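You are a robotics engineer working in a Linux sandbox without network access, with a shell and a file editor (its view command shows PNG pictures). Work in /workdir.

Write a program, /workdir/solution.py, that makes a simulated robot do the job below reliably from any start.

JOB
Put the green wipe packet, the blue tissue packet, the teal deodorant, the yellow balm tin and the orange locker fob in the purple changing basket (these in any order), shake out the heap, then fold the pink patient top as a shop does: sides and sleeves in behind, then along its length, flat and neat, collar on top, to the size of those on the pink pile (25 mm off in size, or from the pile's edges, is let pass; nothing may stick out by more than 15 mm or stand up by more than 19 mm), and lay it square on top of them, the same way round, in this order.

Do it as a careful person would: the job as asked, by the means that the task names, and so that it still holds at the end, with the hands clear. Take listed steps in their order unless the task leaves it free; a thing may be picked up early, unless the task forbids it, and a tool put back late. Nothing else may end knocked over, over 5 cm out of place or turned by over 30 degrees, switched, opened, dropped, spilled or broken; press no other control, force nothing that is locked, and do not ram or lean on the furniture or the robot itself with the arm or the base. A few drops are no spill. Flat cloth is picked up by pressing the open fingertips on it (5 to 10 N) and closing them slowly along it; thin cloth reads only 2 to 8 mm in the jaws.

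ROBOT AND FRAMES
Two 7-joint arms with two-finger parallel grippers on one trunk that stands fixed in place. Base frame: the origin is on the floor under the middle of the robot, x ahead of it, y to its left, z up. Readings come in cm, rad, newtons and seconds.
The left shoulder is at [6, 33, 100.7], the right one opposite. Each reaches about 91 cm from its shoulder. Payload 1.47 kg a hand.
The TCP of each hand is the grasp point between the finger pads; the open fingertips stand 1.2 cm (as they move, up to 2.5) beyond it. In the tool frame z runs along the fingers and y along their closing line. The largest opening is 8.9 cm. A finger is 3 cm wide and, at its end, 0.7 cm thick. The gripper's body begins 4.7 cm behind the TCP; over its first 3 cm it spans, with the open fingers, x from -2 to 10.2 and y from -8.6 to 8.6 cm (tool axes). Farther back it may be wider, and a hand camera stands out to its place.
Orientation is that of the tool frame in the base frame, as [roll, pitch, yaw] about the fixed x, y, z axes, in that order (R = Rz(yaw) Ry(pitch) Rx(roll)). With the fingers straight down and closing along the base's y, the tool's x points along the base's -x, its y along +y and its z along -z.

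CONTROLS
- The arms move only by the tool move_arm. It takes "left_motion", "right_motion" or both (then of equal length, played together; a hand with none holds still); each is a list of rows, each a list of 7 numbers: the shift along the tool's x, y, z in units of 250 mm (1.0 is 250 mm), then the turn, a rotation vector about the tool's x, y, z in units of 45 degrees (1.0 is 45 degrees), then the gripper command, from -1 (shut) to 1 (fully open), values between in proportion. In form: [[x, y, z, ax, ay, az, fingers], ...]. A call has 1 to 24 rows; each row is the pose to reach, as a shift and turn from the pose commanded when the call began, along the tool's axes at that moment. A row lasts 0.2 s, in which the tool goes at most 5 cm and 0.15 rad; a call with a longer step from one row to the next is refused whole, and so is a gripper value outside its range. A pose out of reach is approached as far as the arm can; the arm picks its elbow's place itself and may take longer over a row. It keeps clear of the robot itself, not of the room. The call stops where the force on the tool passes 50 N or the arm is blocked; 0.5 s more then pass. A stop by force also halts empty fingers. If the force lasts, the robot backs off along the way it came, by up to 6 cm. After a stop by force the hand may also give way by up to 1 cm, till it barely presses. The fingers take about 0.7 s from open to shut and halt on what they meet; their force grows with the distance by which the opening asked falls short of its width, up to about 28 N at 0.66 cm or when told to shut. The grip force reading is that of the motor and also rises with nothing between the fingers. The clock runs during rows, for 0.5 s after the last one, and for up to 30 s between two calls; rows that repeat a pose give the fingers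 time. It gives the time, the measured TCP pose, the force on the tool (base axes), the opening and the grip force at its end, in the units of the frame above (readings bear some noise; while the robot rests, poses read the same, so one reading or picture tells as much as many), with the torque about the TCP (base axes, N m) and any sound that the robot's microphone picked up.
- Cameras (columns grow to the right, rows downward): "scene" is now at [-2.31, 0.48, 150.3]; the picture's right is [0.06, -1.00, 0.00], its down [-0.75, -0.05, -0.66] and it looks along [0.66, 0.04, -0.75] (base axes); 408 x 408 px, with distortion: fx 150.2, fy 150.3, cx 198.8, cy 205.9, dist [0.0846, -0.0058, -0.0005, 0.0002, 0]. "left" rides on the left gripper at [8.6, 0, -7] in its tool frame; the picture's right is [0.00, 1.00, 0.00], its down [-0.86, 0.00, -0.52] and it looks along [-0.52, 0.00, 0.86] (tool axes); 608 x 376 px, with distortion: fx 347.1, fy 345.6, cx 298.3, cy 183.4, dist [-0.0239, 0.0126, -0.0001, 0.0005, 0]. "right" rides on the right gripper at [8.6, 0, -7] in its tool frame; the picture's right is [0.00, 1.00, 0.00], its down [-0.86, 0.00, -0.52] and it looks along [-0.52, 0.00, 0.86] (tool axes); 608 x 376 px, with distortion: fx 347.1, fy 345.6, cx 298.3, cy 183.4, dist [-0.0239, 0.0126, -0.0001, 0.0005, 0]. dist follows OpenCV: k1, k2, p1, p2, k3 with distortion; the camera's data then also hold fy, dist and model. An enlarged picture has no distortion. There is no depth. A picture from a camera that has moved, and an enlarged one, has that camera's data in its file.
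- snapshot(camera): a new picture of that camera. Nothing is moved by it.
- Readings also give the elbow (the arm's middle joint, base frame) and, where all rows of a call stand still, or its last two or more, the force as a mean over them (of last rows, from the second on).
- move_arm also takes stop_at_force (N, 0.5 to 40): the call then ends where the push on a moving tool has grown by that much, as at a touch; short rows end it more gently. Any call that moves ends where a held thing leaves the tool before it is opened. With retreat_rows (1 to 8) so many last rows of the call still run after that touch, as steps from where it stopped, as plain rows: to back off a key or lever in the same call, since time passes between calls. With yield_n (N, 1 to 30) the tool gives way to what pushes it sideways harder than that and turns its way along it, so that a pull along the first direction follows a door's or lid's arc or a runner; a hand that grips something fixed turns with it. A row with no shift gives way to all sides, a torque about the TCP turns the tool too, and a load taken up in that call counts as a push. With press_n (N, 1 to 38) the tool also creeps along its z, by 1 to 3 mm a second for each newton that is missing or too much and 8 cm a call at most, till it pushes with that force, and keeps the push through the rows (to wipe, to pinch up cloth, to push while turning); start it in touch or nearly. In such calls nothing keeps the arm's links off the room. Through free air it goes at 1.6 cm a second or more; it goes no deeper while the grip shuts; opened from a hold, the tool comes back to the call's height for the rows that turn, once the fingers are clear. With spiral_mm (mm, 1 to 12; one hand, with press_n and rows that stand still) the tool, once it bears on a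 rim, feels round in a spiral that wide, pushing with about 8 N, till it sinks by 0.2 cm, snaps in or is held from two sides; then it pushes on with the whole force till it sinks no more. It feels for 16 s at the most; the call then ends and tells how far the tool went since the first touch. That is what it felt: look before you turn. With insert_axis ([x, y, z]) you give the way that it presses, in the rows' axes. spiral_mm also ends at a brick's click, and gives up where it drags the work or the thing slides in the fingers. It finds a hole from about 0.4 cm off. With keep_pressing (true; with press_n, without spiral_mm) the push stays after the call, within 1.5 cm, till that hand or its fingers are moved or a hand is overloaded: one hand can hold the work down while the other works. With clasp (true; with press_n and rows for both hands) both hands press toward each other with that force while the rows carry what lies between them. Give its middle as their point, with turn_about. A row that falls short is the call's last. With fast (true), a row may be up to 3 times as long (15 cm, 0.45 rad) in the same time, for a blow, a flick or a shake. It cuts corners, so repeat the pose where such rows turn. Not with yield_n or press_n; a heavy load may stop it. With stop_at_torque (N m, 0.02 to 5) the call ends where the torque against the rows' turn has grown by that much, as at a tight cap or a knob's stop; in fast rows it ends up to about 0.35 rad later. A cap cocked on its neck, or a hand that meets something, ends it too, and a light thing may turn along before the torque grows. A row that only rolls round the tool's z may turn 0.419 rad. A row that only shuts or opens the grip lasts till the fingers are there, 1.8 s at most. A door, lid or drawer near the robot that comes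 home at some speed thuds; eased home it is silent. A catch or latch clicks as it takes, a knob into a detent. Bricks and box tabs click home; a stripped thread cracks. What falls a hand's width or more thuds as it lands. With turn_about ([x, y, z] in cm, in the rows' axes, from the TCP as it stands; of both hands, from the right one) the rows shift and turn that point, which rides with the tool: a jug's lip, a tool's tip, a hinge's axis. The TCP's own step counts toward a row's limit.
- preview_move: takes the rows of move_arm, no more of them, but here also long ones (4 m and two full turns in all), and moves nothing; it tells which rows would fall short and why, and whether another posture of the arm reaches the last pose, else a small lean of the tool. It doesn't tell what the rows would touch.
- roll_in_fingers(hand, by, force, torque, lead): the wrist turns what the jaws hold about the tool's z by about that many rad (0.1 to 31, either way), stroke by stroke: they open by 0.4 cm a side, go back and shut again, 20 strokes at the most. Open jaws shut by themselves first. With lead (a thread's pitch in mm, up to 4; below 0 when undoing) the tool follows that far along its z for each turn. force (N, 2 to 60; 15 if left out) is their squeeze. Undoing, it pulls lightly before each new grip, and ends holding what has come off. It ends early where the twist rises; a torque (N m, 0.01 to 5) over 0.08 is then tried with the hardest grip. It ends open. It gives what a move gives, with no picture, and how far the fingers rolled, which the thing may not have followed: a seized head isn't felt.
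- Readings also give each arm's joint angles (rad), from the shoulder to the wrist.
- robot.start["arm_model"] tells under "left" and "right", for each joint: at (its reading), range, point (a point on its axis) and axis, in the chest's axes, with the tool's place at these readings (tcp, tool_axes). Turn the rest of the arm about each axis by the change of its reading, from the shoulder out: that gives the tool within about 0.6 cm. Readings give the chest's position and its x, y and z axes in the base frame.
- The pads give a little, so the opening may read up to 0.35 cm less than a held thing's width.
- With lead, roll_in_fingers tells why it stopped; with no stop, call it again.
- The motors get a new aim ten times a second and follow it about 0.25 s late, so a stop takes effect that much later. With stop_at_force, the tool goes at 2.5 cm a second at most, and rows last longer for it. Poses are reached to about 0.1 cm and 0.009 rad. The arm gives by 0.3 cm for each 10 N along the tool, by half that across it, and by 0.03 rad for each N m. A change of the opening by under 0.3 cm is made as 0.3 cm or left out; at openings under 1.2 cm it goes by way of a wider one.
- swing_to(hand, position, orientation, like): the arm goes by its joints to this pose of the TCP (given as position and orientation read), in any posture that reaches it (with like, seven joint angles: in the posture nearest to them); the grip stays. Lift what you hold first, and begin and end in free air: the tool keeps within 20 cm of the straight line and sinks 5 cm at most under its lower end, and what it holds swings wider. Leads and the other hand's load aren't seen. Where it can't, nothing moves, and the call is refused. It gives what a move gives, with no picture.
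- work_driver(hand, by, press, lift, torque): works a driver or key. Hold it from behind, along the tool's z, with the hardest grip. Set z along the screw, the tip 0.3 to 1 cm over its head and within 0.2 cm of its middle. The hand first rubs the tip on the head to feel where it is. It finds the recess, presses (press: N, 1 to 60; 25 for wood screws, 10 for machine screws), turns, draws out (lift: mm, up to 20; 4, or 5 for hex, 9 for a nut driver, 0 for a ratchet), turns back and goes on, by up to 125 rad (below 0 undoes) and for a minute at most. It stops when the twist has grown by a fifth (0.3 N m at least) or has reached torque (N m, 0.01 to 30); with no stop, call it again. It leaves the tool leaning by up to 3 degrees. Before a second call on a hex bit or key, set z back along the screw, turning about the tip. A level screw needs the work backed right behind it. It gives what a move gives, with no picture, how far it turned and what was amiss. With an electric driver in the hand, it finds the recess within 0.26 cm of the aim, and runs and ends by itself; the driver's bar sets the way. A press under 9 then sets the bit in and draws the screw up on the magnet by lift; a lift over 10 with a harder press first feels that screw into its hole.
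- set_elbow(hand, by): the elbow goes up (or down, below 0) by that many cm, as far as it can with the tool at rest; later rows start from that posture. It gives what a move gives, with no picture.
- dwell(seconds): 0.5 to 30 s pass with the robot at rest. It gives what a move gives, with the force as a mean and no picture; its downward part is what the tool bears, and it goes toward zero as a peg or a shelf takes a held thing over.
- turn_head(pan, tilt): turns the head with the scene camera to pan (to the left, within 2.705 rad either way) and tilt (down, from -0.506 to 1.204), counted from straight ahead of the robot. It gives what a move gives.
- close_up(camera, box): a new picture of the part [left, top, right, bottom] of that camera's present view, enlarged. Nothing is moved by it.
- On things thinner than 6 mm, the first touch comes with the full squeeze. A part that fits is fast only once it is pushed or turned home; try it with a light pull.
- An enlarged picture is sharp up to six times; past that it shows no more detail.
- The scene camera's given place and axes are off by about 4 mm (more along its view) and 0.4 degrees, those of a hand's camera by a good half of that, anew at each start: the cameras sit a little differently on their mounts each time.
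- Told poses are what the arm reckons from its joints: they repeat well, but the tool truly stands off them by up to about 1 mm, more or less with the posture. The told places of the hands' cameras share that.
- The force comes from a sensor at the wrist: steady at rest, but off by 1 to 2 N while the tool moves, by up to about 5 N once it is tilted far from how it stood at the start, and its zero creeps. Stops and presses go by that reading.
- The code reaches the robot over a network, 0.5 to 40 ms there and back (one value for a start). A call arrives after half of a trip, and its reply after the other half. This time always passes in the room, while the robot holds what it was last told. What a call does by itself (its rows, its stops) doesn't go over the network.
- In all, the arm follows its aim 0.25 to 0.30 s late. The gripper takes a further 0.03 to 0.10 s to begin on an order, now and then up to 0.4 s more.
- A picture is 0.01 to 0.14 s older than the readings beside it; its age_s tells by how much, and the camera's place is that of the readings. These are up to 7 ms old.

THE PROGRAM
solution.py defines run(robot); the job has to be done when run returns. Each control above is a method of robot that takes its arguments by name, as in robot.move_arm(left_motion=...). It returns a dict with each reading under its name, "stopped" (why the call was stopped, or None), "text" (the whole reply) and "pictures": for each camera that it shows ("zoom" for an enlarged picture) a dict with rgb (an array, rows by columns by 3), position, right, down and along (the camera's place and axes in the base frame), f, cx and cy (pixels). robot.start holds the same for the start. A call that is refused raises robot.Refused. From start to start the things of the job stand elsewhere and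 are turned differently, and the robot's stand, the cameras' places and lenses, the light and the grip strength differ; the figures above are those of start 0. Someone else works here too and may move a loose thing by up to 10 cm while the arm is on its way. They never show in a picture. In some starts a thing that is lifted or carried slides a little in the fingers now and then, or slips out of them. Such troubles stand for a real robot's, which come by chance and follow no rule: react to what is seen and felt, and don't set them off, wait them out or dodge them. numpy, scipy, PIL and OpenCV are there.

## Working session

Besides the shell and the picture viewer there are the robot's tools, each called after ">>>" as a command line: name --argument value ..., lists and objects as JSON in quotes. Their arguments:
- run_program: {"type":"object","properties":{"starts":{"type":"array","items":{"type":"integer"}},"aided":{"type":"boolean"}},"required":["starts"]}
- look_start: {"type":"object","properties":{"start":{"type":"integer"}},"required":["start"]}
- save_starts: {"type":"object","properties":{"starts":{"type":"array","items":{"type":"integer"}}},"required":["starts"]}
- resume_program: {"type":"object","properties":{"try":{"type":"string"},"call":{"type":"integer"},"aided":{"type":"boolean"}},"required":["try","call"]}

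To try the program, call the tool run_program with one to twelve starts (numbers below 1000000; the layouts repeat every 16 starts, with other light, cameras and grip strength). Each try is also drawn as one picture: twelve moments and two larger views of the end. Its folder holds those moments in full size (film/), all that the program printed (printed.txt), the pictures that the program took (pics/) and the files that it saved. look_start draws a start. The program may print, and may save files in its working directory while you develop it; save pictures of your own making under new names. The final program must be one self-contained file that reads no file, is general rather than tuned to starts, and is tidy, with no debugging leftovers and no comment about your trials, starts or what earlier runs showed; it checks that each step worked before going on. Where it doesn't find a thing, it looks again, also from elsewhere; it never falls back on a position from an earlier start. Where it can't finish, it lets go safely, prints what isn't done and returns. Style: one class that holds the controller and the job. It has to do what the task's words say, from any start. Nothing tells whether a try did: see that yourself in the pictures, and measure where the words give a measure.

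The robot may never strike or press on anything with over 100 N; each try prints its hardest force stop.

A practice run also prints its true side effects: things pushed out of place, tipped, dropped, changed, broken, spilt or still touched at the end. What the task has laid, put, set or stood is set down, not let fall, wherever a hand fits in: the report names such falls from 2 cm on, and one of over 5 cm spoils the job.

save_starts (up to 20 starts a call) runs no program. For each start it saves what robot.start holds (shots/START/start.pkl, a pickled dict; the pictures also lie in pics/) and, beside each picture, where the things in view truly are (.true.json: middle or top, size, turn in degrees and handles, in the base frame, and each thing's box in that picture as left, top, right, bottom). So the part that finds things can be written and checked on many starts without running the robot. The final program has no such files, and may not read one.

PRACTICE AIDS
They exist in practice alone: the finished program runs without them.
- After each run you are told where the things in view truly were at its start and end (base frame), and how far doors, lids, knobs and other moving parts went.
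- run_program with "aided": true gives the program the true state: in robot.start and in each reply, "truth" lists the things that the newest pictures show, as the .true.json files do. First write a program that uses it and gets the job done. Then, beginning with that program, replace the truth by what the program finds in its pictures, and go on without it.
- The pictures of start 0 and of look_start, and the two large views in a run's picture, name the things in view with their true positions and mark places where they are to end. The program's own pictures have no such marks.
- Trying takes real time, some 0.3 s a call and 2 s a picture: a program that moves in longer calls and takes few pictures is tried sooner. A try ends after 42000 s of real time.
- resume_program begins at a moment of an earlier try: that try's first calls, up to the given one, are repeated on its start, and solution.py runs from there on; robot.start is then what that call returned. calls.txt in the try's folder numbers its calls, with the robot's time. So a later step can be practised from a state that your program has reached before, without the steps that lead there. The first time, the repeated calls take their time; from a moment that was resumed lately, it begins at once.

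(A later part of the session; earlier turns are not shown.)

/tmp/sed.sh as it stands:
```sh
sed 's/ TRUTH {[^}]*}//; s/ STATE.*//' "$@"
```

View /tmp/m.png

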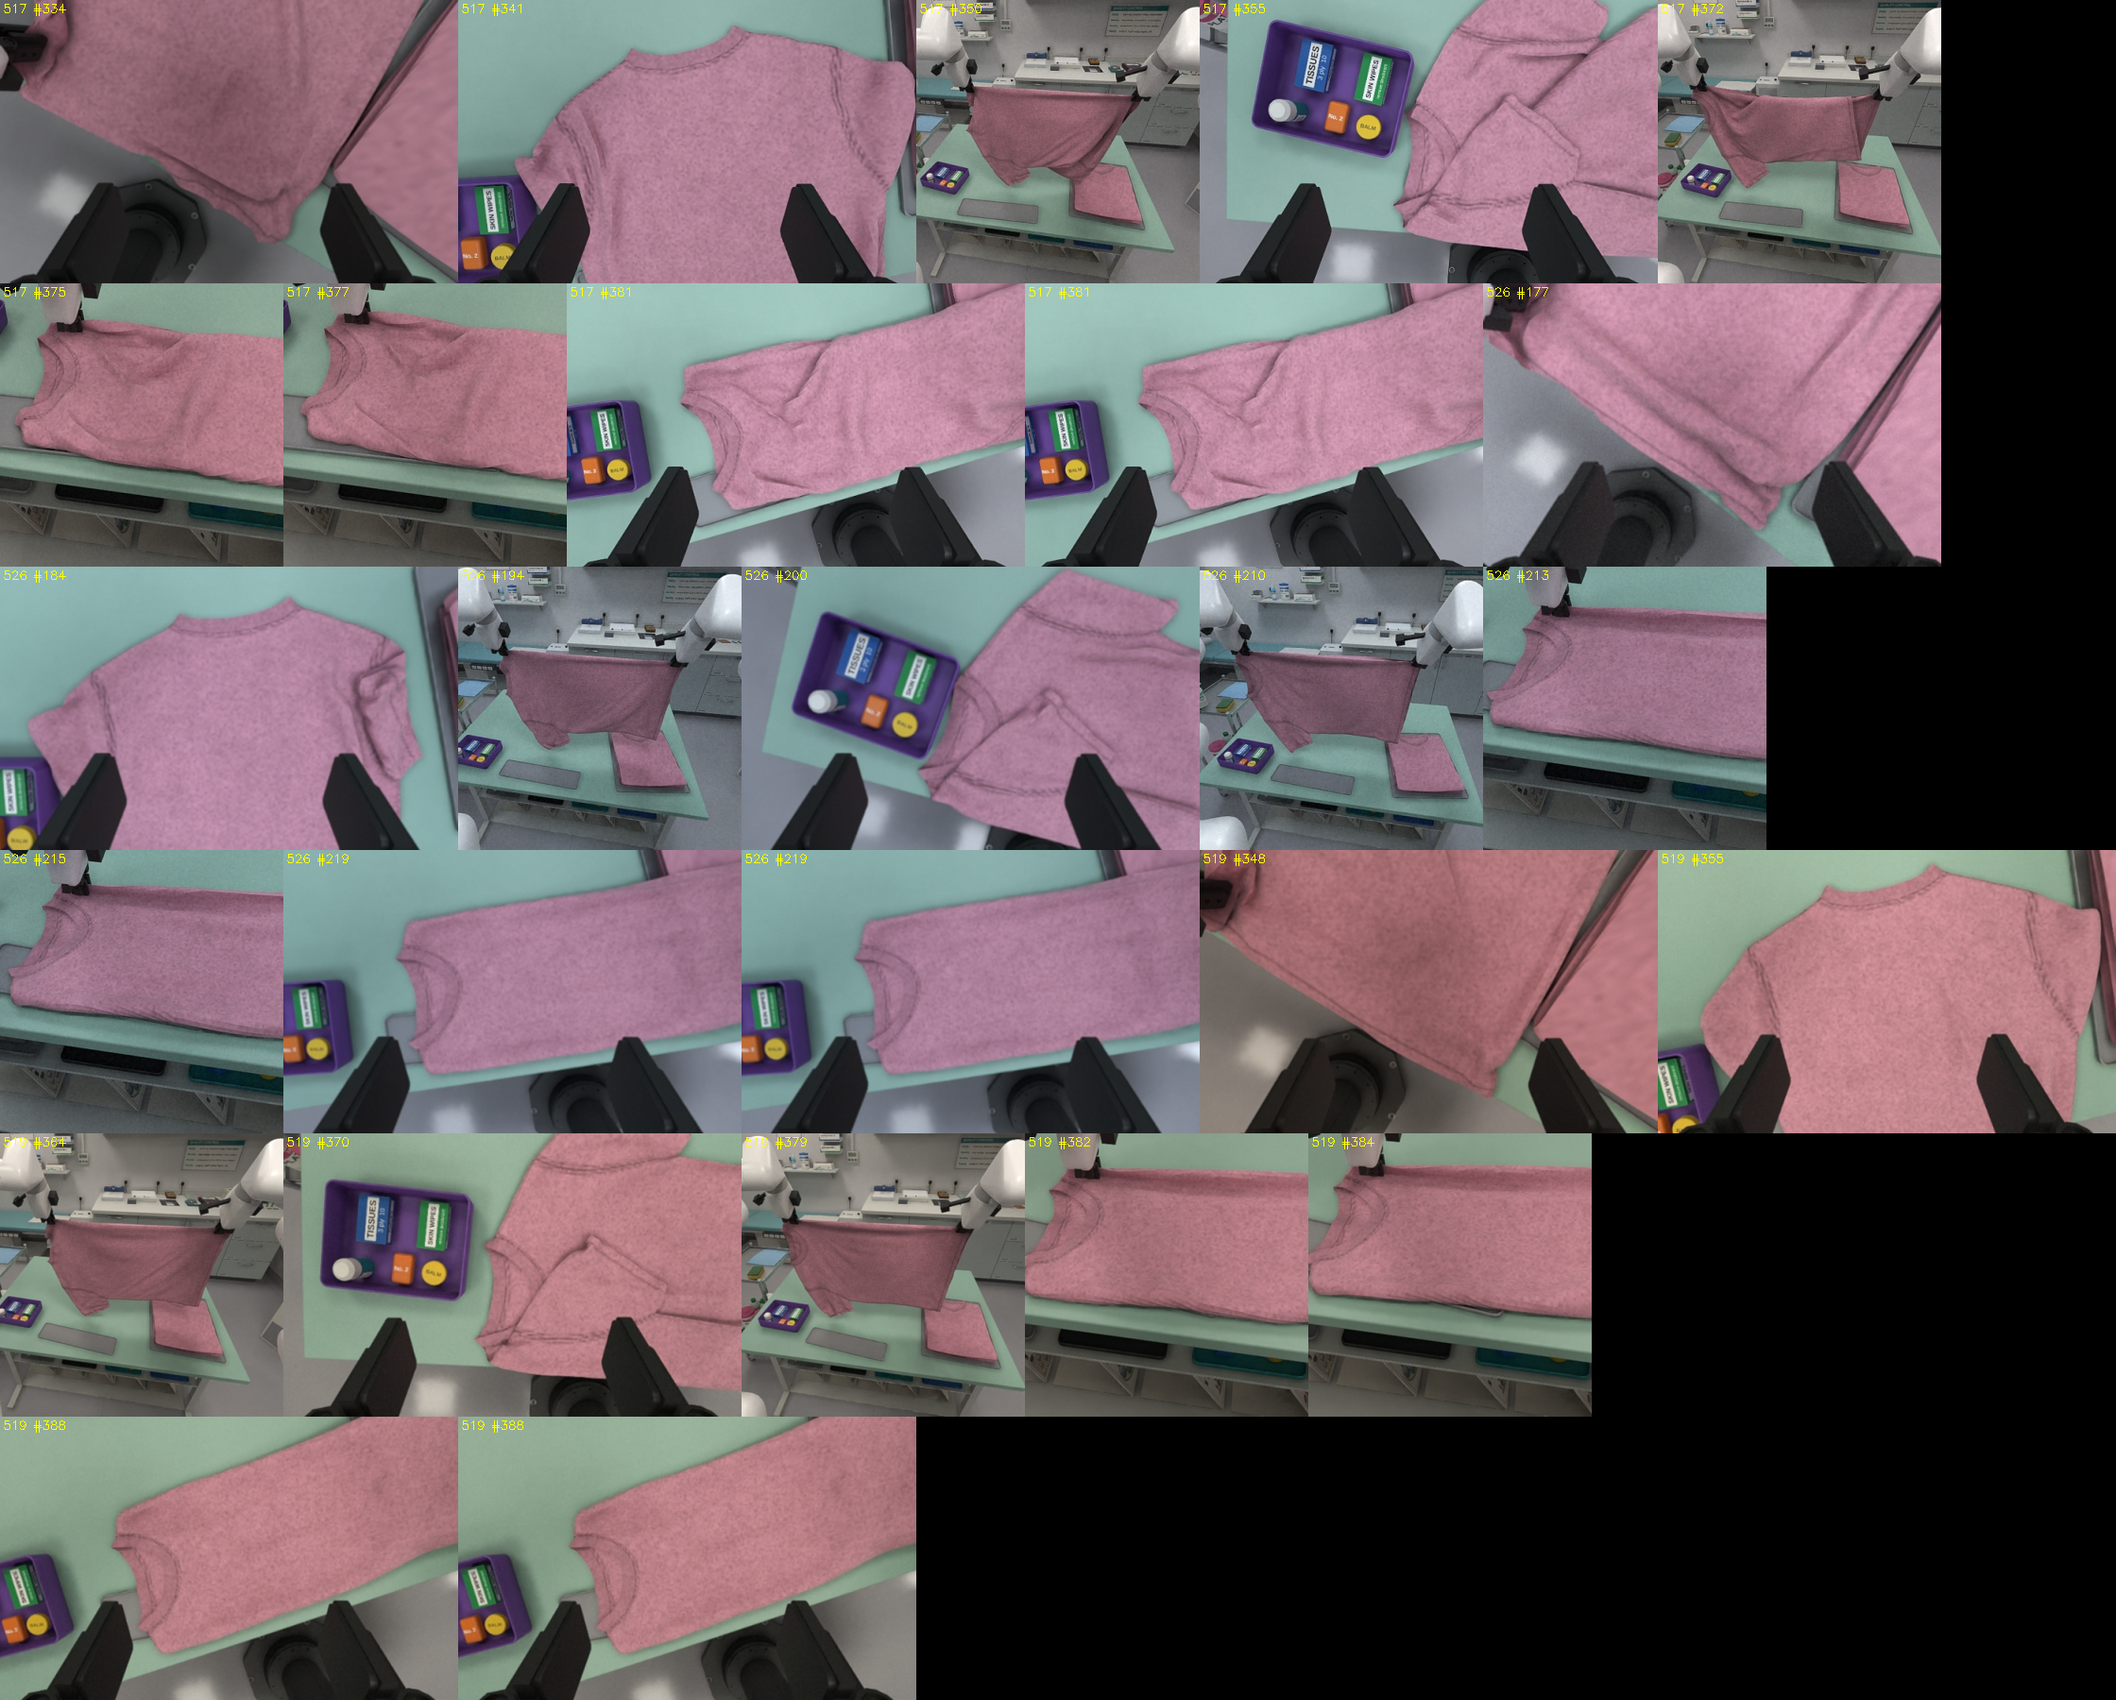

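```bash
cd /workdir; sh /tmp/sed.sh runs/029_start517/log.txt | sed -n '/== lay_out/,/Mishap: the collar/p' | sed 's/ j \[[^]]*\]//g' | cut -c1-175; grep -E '^#(33[0-9]|34[0-9]|35[0-9]|36[0-9]) ' runs/029_start517/log.txt | grep -o -E "^#[0-9]+|'own_corners': \[\[[^]]*\], \[[^]]*\]" | paste - - | head -50
```

```text
== lay_out after call 327 t 613.2
#328 18126s move_arm t 614.4 late 0.1 | l [ 62.2  31.6 138.4] F [-0.3  0.  -3. ] o 0.4 | r [ 62.   -5.8 138.6] F [0.1 1.3 0. ] o 0.6 
#329 18187s move_arm t 617.9 late 0.4 | l [62.7 31.8 85.2] F [ 0.2 -2.2 -1.4] o 0.44 | r [62.7 -6.  85.5] F [ 1.   2.4 -1. ] o 0.6 
#330 18219s move_arm t 619.5 late 0.1 | l [52.7 24.7 81.5] F [ 0.  -1.4 -1.1] o 0.4 | r [ 52.9 -13.   81.7] F [ 0.7  1.8 -0.3] o 0.6 
#331 18221s close_up
laid out 111.19999999999979 2521.92 [np.float64(34.52), np.float64(40.480000000000004), np.float64(41.88), np.float64(46.6), np.float64(51.160000000000004), np.float64(55.36),
== take_side after call 331 t 619.5
#332 18265s move_arm t 621.4 late 0.6 | l [52.8 20.8 79.4] F [-0.3  0.7 -0.3] o 0.4 | r [ 50.7 -14.   90.2] F [0.5 0.  0.1] o 4.0 
#333 18305s move_arm t 623.1 late 0.6 | r [53.7 -3.1 95.6] F [0.6 0.  0.1] o 8.88 
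#334 18307s snapshot
#335 18357s move_arm t 625.3 late 0.1 | r [50.9 -3.5 76.8] F [ 0.5 -0.2  0.1] o 6.0 
#336 18546s move_arm t 633.1 late 5.5 | r [51.1 -3.4 76.8] F [1.1 0.  6.5] o 0.56 
#337 18563s move_arm t 633.9 late 0.1 | r [50.9 -3.6 77.8] F [ 0.8  0.2 -0.3] o 0.52 
pinch {'right': ([51.0, -3.2, 74.0], 0.52)}
#338 18628s move_arm t 636.6 late 0.0 | l [29.7 29.7 79.6] F [1.7 0.3 0.1] o 0.4 | r [27.9  5.5 83.9] F [ 1.2  0.3 -0.9] o 0.48 
#339 18691s move_arm t 639.2 late 0.5 | l [ 46.   40.  103.6] F [-0.1 -0.1 -0.5] o 4.0 
#340 18739s move_arm t 641.3 late -0.0 | l [ 74.2  17.  101.2] F [ 0.   0.9 -0.9] o 8.84 
#341 18741s snapshot
neck (array([87.4, 13.8]), np.float64(0.0), np.float64(0.14635415098600388)) front 0.26765388
#342 18804s move_arm t 644.3 late 0.9 | l [81.6  1.2 76.7] F [-0.4  0.9 -0.4] o 5.96 
#343 18929s move_arm t 648.5 late 1.9 | l [81.8  1.2 76.9] F [-0.8  2.2  7.1] o 0.4 
#344 18978s move_arm t 650.0 late 0.8 | l [81.5  1.1 77.8] F [-0.7  1.2 -2.3] o 0.4 
pinch {'left': ([82.5, 0.8, 74.0], 0.4)}
== turn_side after call 344 t 650.0
#345 19117s move_arm t 655.4 late 0.9 | l [ 70.8  29.1 125.5] F [-0.3 -0.3 -2. ] o 0.36 | r [ 70.7 -27.  125.6] F [ 0.4  0.6 -0.3] o 0.48 
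#346 19152s move_arm t 656.9 late 0.8 | l [ 70.8  29.9 125.5] F [-0.5 -0.5 -1.8] o 0.36 | r [ 70.9 -27.8 125.5] F [ 0.4  0.9 -0.5] o 0.48 
stretch 57.7 0.2
#347 19183s move_arm t 658.2 late 0.6 | l [ 70.9  30.7 125.6] F [-0.2 -1.4 -1.8] o 0.36 | r [ 70.8 -28.6 125.5] F [ 0.4  2.  -0.4] o 0.36 
stretch 59.3 1.2
#348 19200s move_arm t 659.0 late 0.1 | l [ 70.8  31.1 125.6] F [-0.2 -2.2 -2.1] o 0.36 | r [ 70.8 -28.9 125.5] F [ 0.4  2.5 -0.3] o 0.36 
#349 19270s move_arm t 662.2 late 0.1 | l [ 70.8  31.1 125.6] F [-0.5 -1.8 -1.9] o 0.36 | r [ 70.8 -29.  125.5] F [ 0.8  2.  -0.4] o 0.36 
#350 19271s close_up
outline ('left', 'right') 60.1 [ 0  0  0  0  0  0  5 14 27 28 28 28 27 40 38 36 35 36 36 44 47 48 50 46 42 36 29 21  0  0  0  0  0  0]
== turn_over after call 350 t 662.2
#351 19374s move_arm t 667.0 late 0.1 | l [50.1 36.9 78.1] F [ 3.2 -2.2  5.8] o 0.4 | r [ 47.9 -23.1  81.9] F [ 1.1  2.4 -0.6] o 0.36 
#352 19401s move_arm t 667.8 late 0.1 | l [50.1 36.4 78.1] F [2.7 1.1 5.9] o 0.4 | r [ 47.9 -22.5  82. ] F [ 1.   0.7 -0.1] o 0.36 
#353 19459s move_arm t 673.0 late 1.7 | l [ 52.   49.1 103.6] F [ 0.2  0.1 -0.3] o 5.96 | r [ 52.  -30.9 103.5] F [ 1.1  0.1 -0.1] o 5.96 
#354 19461s move_arm t 675.2 late 0.9 | l [ 62.4  36.9 104.5] F [-0.1  0.1 -1.1] o 8.88 
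#355 19462s snapshot
neck (array([60.1, 38.9]), np.float64(1.53588974175501), np.float64(0.13238750315080852)) front 0.6772259
#356 19488s move_arm t 679.4 late 1.1 | l [72.8 33.5 76.8] F [0.2 0.2 0. ] o 5.96 | r [ 72.3 -20.8  80.9] F [ 0.9  0.2 -0.1] o 5.96 
#357 19656s move_arm t 687.5 late 5.8 | l [73.  33.5 76.7] F [0.3 0.3 7. ] o 0.48 | r [ 72.4 -20.8  80.9] F [-0.2  0.   6. ] o 0.16 
#358 19670s move_arm t 688.3 late 0.1 | l [72.7 33.4 77.5] F [ 0.7  0.  -0.1] o 0.44 | r [ 72.3 -20.8  81.8] F [ 1.3  0.1 -0.4] o 0.12 
pinch {'left': ([72.9, 33.6, 74.0], 0.44), 'right': ([72.5, -20.7, 78.3], 0.12)}
#359 19693s move_arm t 689.9 late 0.5 | r [ 72.3 -20.9  86.8] F [ 0.4  0.  -0.6] o 6.0 
#360 19709s move_arm t 691.0 late 0.0 | r [ 72.5 -18.8  81. ] F [0.8 0.2 0. ] o 6.0 
#361 19847s move_arm t 699.4 late 6.1 | r [ 72.6 -18.7  80.9] F [-0.2  0.5  6.7] o 0.52 
#362 19880s move_arm t 700.7 late 0.6 | r [ 72.3 -18.8  81.8] F [ 0.7  0.  -0.1] o 0.32 
pinch {'right': ([72.5, -18.7, 78.3], 0.32)}
#363 19953s move_arm t 704.2 late 0.8 | l [ 70.8  37.  125.4] F [-0.2  0.  -1.9] o 0.44 | r [ 70.6 -15.4 125.4] F [ 0.6  0.2 -0.4] o 0.32 
#364 19970s move_arm t 705.1 late 0.2 | l [ 70.8  37.8 125.4] F [-0.3 -0.2 -1.7] o 0.44 | r [ 70.6 -16.2 125.4] F [ 0.6  0.3 -0.6] o 0.32 
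stretch 53.9 0.2
#365 19999s move_arm t 706.7 late 0.9 | l [ 70.8  38.6 125.5] F [-0.2 -0.2 -1.9] o 0.44 | r [ 70.7 -17.  125.4] F [ 0.7  0.4 -0.6] o 0.32 
stretch 55.5 0.2
#366 20013s move_arm t 707.5 late 0.1 | l [ 70.7  39.4 125.5] F [-0.4 -0.3 -2. ] o 0.44 | r [ 70.6 -17.8 125.4] F [ 0.5  0.6 -0.5] o 0.32 
stretch 57.1 0.4
#367 20027s move_arm t 708.2 late 0.0 | l [ 70.8  40.2 125.5] F [ 0.  -0.7 -1.9] o 0.44 | r [ 70.6 -18.6 125.4] F [ 0.6  0.8 -0.7] o 0.32 
stretch 58.7 0.6
#368 20041s move_arm t 709.0 late 0.1 | l [ 70.8  41.  125.5] F [ 0.  -0.9 -2.1] o 0.44 | r [ 70.6 -19.4 125.4] F [ 0.6  1.  -0.3] o 0.32 
stretch 60.3 0.8
#369 20053s move_arm t 709.8 late 0.1 | l [ 70.7  41.8 125.5] F [-0.4 -0.9 -1.8] o 0.44 | r [ 70.6 -20.2 125.4] F [ 0.3  1.4 -0.4] o 0.32 
stretch 61.9 1.0
#370 20063s move_arm t 710.5 late 0.0 | l [ 70.7  42.6 125.5] F [-0.2 -1.8 -1.8] o 0.44 | r [ 70.6 -20.9 125.4] F [ 0.4  2.1 -0.2] o 0.32 
stretch 63.5 1.8
#371 20106s move_arm t 713.8 late 0.2 | l [ 70.7  42.6 125.4] F [-0.2 -1.4 -2.1] o 0.44 | r [ 70.7 -20.9 125.4] F [ 0.   2.  -0.5] o 0.32 
#372 20107s close_up
outline ('left', 'right') 63.5 [ 0  0  0  0  0  0  7 28 28 27 30 30 30 30 30 32 32 32 32 34 41 44 48 51 50 44 36 28 20  5  0  0  0  0  0]
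== fold_sides after call 372 t 713.8
#373 20199s move_arm t 719.4 late 0.3 | l [58.7 27.3 95. ] F [ 0.1 -1.3 -1. ] o 0.44 | r [ 58.7 -36.3  96.1] F [ 0.5  1.8 -0.9] o 0.32 
#374 20247s move_arm t 721.3 late -0.0 | l [73.5 27.3 78.4] F [ 0.  -1.6  0.8] o 0.44 | r [ 73.5 -36.3  82.8] F [ 0.3  1.9 -0.1] o 0.32 
#375 20249s close_up
lacks [np.float64(1.9112500000000097), np.float64(0.7000000000000028)]
#376 20275s move_arm t 722.3 late 0.1 | l [75.7 27.3 78.2] F [-0.5 -1.8 -0.1] o 0.44 | r [ 73.3 -36.3  82.7] F [0.6 1.9 0.2] o 0.32 
#377 20277s close_up
lacks [np.float64(0.7569107354258193), np.float64(0.4355814877916089)]
#378 20316s move_arm t 723.9 late 0.9 | l [75.7 26.5 77.4] F [-0.1 -0.1  1.5] o 0.44 | r [ 73.4 -35.6  81.9] F [ 0.6  0.7 -0.3] o 0.32 
#379 20357s move_arm t 728.0 late 0.6 | l [ 51.8  49.2 103.4] F [ 0.5 -0.1 -0.4] o 5.96 | r [ 51.9 -30.8 103.5] F [0.8 0.1 0.1] o 6.04 
== find_crease after call 379 t 728.0
#380 20360s move_arm t 731.0 late 0.9 | l [ 63.2  15.2 109.3] F [ 0.   0.6 -0.9] o 8.84 
#381 20360s snapshot
neck (array([63.7, 29.3]), np.float64(1.5009831567151235), np.float64(0.3510207523280334)) front 0.55226845
Mishap: the collar is not where it should be.
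#330	'own_corners': [[50.5, -15.4, 78.5], [50.5, 26.0, 76.8]
#331	'own_corners': [[50.5, -15.4, 78.5], [50.5, 26.0, 76.8]
#332	'own_corners': [[47.2, -14.3, 74.1], [50.5, 22.5, 75.0]
#333	'own_corners': [[47.2, -14.3, 74.1], [50.5, 22.5, 74.9]
#334	'own_corners': [[47.2, -14.3, 74.1], [50.5, 22.5, 74.9]
#335	'own_corners': [[47.0, -13.5, 74.0], [50.5, 22.5, 74.9]
#336	'own_corners': [[46.3, -9.5, 73.9], [50.5, 22.5, 74.9]
#337	'own_corners': [[46.2, -10.1, 73.7], [50.5, 22.5, 74.9]
#338	'own_corners': [[26.1, 6.1, 72.2], [24.5, 29.0, 78.1]
#339	'own_corners': [[28.1, 7.4, 71.4], [38.5, 20.3, 53.0]
#340	'own_corners': [[28.0, 7.4, 71.4], [38.4, 20.4, 53.0]
#341	'own_corners': [[28.0, 7.4, 71.4], [38.4, 20.4, 53.0]
#342	'own_corners': [[28.0, 7.4, 71.4], [38.3, 20.5, 53.0]
#343	'own_corners': [[28.1, 7.3, 71.4], [38.1, 20.7, 53.1]
#344	'own_corners': [[28.1, 7.3, 71.4], [38.1, 20.7, 53.1]
#345	'own_corners': [[72.7, -26.6, 112.8], [71.1, -21.5, 89.7]
#346	'own_corners': [[73.1, -27.2, 112.7], [72.2, -21.4, 89.7]
#347	'own_corners': [[73.4, -27.8, 112.9], [72.8, -21.6, 89.9]
#348	'own_corners': [[73.4, -28.0, 112.9], [72.8, -21.5, 89.9]
#349	'own_corners': [[73.6, -28.1, 112.9], [72.1, -21.9, 89.8]
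#350	'own_corners': [[73.6, -28.1, 112.9], [72.1, -21.9, 89.8]
#351	'own_corners': [[58.3, -22.1, 78.9], [79.9, -14.9, 78.4]
#352	'own_corners': [[58.2, -21.7, 78.8], [79.9, -14.9, 78.4]
#353	'own_corners': [[58.4, -21.5, 78.7], [79.9, -14.9, 78.4]
#354	'own_corners': [[58.4, -21.5, 78.7], [79.9, -14.9, 78.4]
#355	'own_corners': [[58.4, -21.5, 78.7], [79.9, -14.9, 78.4]
#356	'own_corners': [[58.4, -21.5, 78.7], [79.9, -14.9, 78.4]
#357	'own_corners': [[60.5, -20.5, 78.7], [80.1, -14.6, 78.1]
#358	'own_corners': [[60.0, -20.3, 79.0], [80.1, -14.6, 78.1]
#359	'own_corners': [[59.8, -20.2, 79.1], [80.1, -14.6, 78.1]
#360	'own_corners': [[59.8, -20.2, 79.1], [80.1, -14.6, 78.1]
#361	'own_corners': [[62.0, -20.6, 78.7], [78.6, -15.5, 78.5]
#362	'own_corners': [[62.0, -20.6, 78.8], [78.1, -15.4, 78.6]
#363	'own_corners': [[68.1, -15.7, 106.1], [72.4, -12.8, 117.9]
#364	'own_corners': [[68.5, -16.0, 105.9], [72.5, -13.4, 117.9]
#365	'own_corners': [[68.7, -16.4, 105.9], [72.7, -13.8, 118.0]
#366	'own_corners': [[68.9, -16.7, 106.0], [72.8, -14.3, 118.0]
#367	'own_corners': [[69.0, -16.9, 106.0], [72.7, -14.8, 118.0]
#368	'own_corners': [[69.1, -17.0, 106.1], [72.7, -15.3, 118.1]
#369	'own_corners': [[69.0, -17.3, 106.5], [72.8, -15.7, 118.2]
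```

```bash
cd /workdir; wc -l src/*; cat src/constants.txt; cat src/p0*
```

```text
   11 src/constants.txt
  193 src/p0.py
  191 src/p1.py
  128 src/p2.py
  248 src/p3.py
  219 src/p4.py
   44 src/p5.py
 1034 total
LENGTH, WIDTH = 36.0, 27.6  # of a folded top
BODY, STRIP = 46.5, 26.0  # its width spread out, and with the sides in; lifting it widens that a little
PATIENCE = 1250  # seconds after which nothing is begun anew
COLLAR = (0, 4, 6.3, 7.6, 9.2, 12), (0, 0.35, 1.0, 1.8, 0.35, -0.8)  # its outline, outward from the middle
FINGER = 2.5  # how far the shut fingertips stand beyond the grasp point
AHEAD, LEFT = np.array([1.0, 0.0]), np.array([0.0, 1.0])
# Rows of (x, z) that throw the top out ahead by its hem, and of (distance past the pile's near edge, height over
# the pile) that swing it out over the pile once it is folded.
FLING = [(62, 139), (74, 139), (62, 138), (53, 137), (52, 137), (53, 139), (65, 134), (76, 128), (75, 139), (80, 130),
         (83, 117), (81, 104), (72, 96), (63, 86)]
SWING = [(4, 40), (-7, 40), (-13, 37), (-1, 36), (12, 34), (17, 39), (17, 27), (16, 15)]
"""Tidies five toiletries into a basket, shakes out a top, folds it and lays it on its pile.

Lengths are in cm, in the robot's base frame.
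"""
import cv2
import numpy as np
from scipy.optimize import least_squares
from scipy.spatial.transform import Rotation

TABLE, TRAY, PILE_TOP = 74.0, 74.4, 78.3
UP = np.array([0.0, 0.0, 1.0])
SIDE = {"left": 1, "right": -1}
OTHER = {"left": "right", "right": "left"}
SHOULDER = {"left": np.array([6.0, 33.0, 100.7]), "right": np.array([6.0, -33.0, 100.7])}
WRIST = np.array([7.6, 0.0, 24.7])  # from the wrist to the grasp point, in the axes of an unrolled tool
PARK = {"left": (42, 58, 108), "right": (42, -52, 108)}
REACH = 87.0
WIDE = 8.9

# Colours: ranges of log(red / green) and log(blue / green), counted from those of the table.
COLOURS = {
    "teal": ((-3, -0.17), (-0.05, 0.33)),
    "green": ((-3, -0.15), (-3, -0.15)),
    "blue": ((-3, 0.1), (0.27, 3)),
    "yellow": ((0.1, 0.48), (-3, -0.35)),
    "orange": ((0.52, 3), (-3, -0.17)),
    "purple": ((0.25, 3), (0.48, 3)),
    "pink": ((0.33, 3), (-0.05, 0.42)),
}

# Name: its place in the basket, and the ways it can lie. Each gives the length (0 for an upright cylinder), width,
# foot and top of the coloured part, and the height at which to grip.
ITEMS = {
    "teal deodorant": ((-4.0, 5.8), [(0, 3.0, 0, 1.9, 5.1), (3.8, 3.0, 0.8, 2.2, 2.85)]),
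    "green wipe packet": ((2.9, -4.4), [(7.0, 4.2, 0, 2.0, 2.75), (7.0, 2.0, 0, 4.2, 3.5)]),
    "blue tissue packet": ((2.9, 4.4), [(6.9, 4.45, 0, 2.2, 2.75), (6.9, 2.2, 0, 4.5, 3.5)]),
    "yellow balm tin": ((-4.0, -5.4), [(0, 3.6, 1.3, 2.2, 2.85)]),
    "orange locker fob": ((-4.0, -0.2), [(4.4, 2.95, 0.3, 1.4, 2.85), (4.4, 1.6, 0.3, 2.8, 3.0)]),
}
#CONSTANTS


class Job:
    def __init__(self, robot):
        self.robot = robot
        self.reply = robot.start
        self.aim = {hand: self.pose(hand) for hand in SIDE}
        self.jaws = {hand: WIDE for hand in SIDE}
        self.table_tint = {}
        self.head_error = np.eye(3)
        self.scene = self.pile = self.basket = None
        self.fold, self.slant = {}, {}

    # ---- Moving

    def pose(self, hand):
        turn = Rotation.from_euler("xyz", self.reply[hand + "_orientation"]).as_matrix()
        return np.array(self.reply[hand + "_position"], float), turn

    def place(self, hand):
        return self.aim[hand][0]

    def opening(self, hand):
        return self.reply[hand + "_opening"]

    def force(self, hand):
        return np.array(self.reply[hand + "_contact_force"], float)

    @staticmethod
    def way(heading):
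        return np.array([np.cos(np.radians(heading)), np.sin(np.radians(heading)), 0.0])

    @staticmethod
    def tool(heading, lean):
        """Fingers down, leaning toward the heading and closing across it (degrees)."""
        return Rotation.from_euler("ZYZ", [heading, 180 - lean, 180], degrees=True).as_matrix()

    @staticmethod
    def bearing(hand, point):
        x, y = np.asarray(point[:2]) - SHOULDER[hand][:2]
        return np.degrees(np.arctan2(y, x))

    @staticmethod
    def wrist_distance(hand, point, turn):
        x, y, z = turn.T @ (point - SHOULDER[hand])
        return np.hypot(np.hypot(x, y) - WRIST[0], z - WRIST[2])

    @staticmethod
    def lean(hand, point, least=0.0, limit=62.0):
        """How far the tool must lean away from its shoulder for the wrist to stay within the limit."""
        leans = np.radians(np.arange(least, 111))
        offset = np.asarray(point, float) - SHOULDER[hand]
        spans = np.hypot(np.hypot(*offset[:2]) - WRIST[0] * np.cos(leans) - WRIST[2] * np.sin(leans),
                         offset[2] - WRIST[0] * np.sin(leans) + WRIST[2] * np.cos(leans))
        return np.degrees(leans[np.argmin(np.maximum(spans, limit))])

    def outward(self, hand, point, least=0.0, limit=62.0, ridge=None):
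        """The tool leaning just enough to reach the point; with ridge, its pads lie along that compass direction."""
        turn = self.tool(self.bearing(hand, point), self.lean(hand, point, least, limit))
        if ridge is None:
            return turn
        across = np.cross(turn[:, 2], self.way(ridge))
        across /= np.linalg.norm(across)
        return np.c_[np.cross(across, turn[:, 2]), across, turn[:, 2]]

    def play(self, paths, **options):
        """Plays rows of (position, orientation, opening) for one hand or both; tells if they all ran."""
        count = max(map(len, paths.values()))
        paths = {hand: rows + rows[-1:] * (count - len(rows)) for hand, rows in paths.items()}
        for first in range(0, count, 24):
            motions = {}
            for hand, rows in paths.items():
                origin, axes = self.aim[hand]
                motions[hand + "_motion"] = [
                    [*axes.T @ (point - origin) / 25, *Rotation.from_matrix(axes.T @ turn).as_rotvec() / (np.pi / 4),
                     float(np.clip(2 * jaws / WIDE - 1, -1, 1))] for point, turn, jaws in rows[first:first + 24]]
            self.reply = self.robot.move_arm(**motions, **options)
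            there = not self.reply["stopped"]
            for hand, rows in paths.items():
                point, turn, self.jaws[hand] = rows[first:first + 24][-1]
                got = self.pose(hand)
                miss = max(np.linalg.norm(got[0] - point), 15 * Rotation.from_matrix(turn.T @ got[1]).magnitude())
                self.aim[hand] = got if self.reply["stopped"] or "press_n" in options else (point, turn)
                if miss > 1.5:
                    self.aim[hand], there = got, False
            if not there:
                return False
        return True

    def go(self, *legs, step=4.8, rest=0, **options):
        """Moves through legs, each {hand: (position, orientation or None, opening if it changes)}."""
        hands = {hand for leg in legs for hand in leg}
        paths = {hand: [(*self.aim[hand], self.jaws[hand])] for hand in hands}
        for leg in legs:
            moves = {}
            for hand in hands:
                start, axes, jaws = paths[hand][-1]
                point, turn, jaws = (*leg.get(hand, (start, None)), jaws)[:3]
                swing = np.zeros(3) if turn is None else Rotation.from_matrix(axes.T @ turn).as_rotvec()
                moves[hand] = start, np.array(point, float) - start, axes, swing, jaws
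            need = max(max(np.linalg.norm(m[1]) / step, np.linalg.norm(m[3]) * 33 / max(step, 4.8)) for m in moves.values())
            count = max(1, int(np.ceil(need)))
            for hand, (start, shift, axes, swing, jaws) in moves.items():
                paths[hand] += [(start + shift * part, axes @ Rotation.from_rotvec(swing * part).as_matrix(), jaws)
                                for part in np.arange(1, count + 1) / count]
        if step > 4.9:
            options["fast"] = True
        return self.play({hand: rows[1:] + rows[-1:] * rest for hand, rows in paths.items()}, **options)

    def at(self, hand, point, *jaws, **style):
        """A leg that takes one hand to the point, or as near to it as the arm reaches."""
        offset = np.array(point, float) - SHOULDER[hand]
        offset[:2] *= min(np.sqrt(REACH ** 2 - offset[2] ** 2) / np.hypot(*offset[:2]), 1)
        point = SHOULDER[hand] + offset
        return {hand: (point, self.outward(hand, point, **style), *jaws)}

    def shifted(self, shift, *hands):
        """A leg that shifts the hands without turning them."""
        return {hand: (self.place(hand) + shift, None) for hand in hands}

    def parked(self, *hands):
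        return {hand: self.at(hand, PARK[hand], WIDE, least=20)[hand] for hand in hands}

    def grip(self, **openings):
        return self.play({hand: [(*self.aim[hand], jaws)] for hand, jaws in openings.items()})

    def swing(self, hand, point, turn):
        """Takes a hand to the pose by its joints, so that the elbow ends on top."""
        bearing = self.bearing(hand, point)
        roll = Rotation.from_matrix(self.tool(bearing, np.degrees(np.arccos(-turn[2, 2]))).T @ turn).as_rotvec()[2]
        like = [-SIDE[hand] * np.radians(bearing), -0.3, 0, 2.2, 0, 0.8, roll]
        angles = Rotation.from_matrix(turn).as_euler("xyz")
        self.reply = self.robot.swing_to(hand=hand, position=point.tolist(), orientation=angles.tolist(), like=like)
        self.aim[hand] = self.pose(hand)

    def straighten(self, *hands, beyond=0.8):
        """Brings elbows that have drifted aside back on top, where the arms reach farthest and move most freely."""
        for hand in hands:
            if abs(self.reply[hand + "_joint angles"][2]) > beyond:
                try:
                    if self.holds(hand):
                        self.reply = self.robot.set_elbow(hand=hand, by=20)
                    else:
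                        self.swing(hand, *self.aim[hand])
                except self.robot.Refused:
                    print('refused to straighten', hand)  #D
                    continue

    def get_ready(self):
        for hand in SIDE:
            self.swing(hand, *self.parked(hand)[hand][:2])
        self.reply = self.robot.turn_head(pan=0.15, tilt=0.6)
        self.scene = self.snapshot("scene")
```

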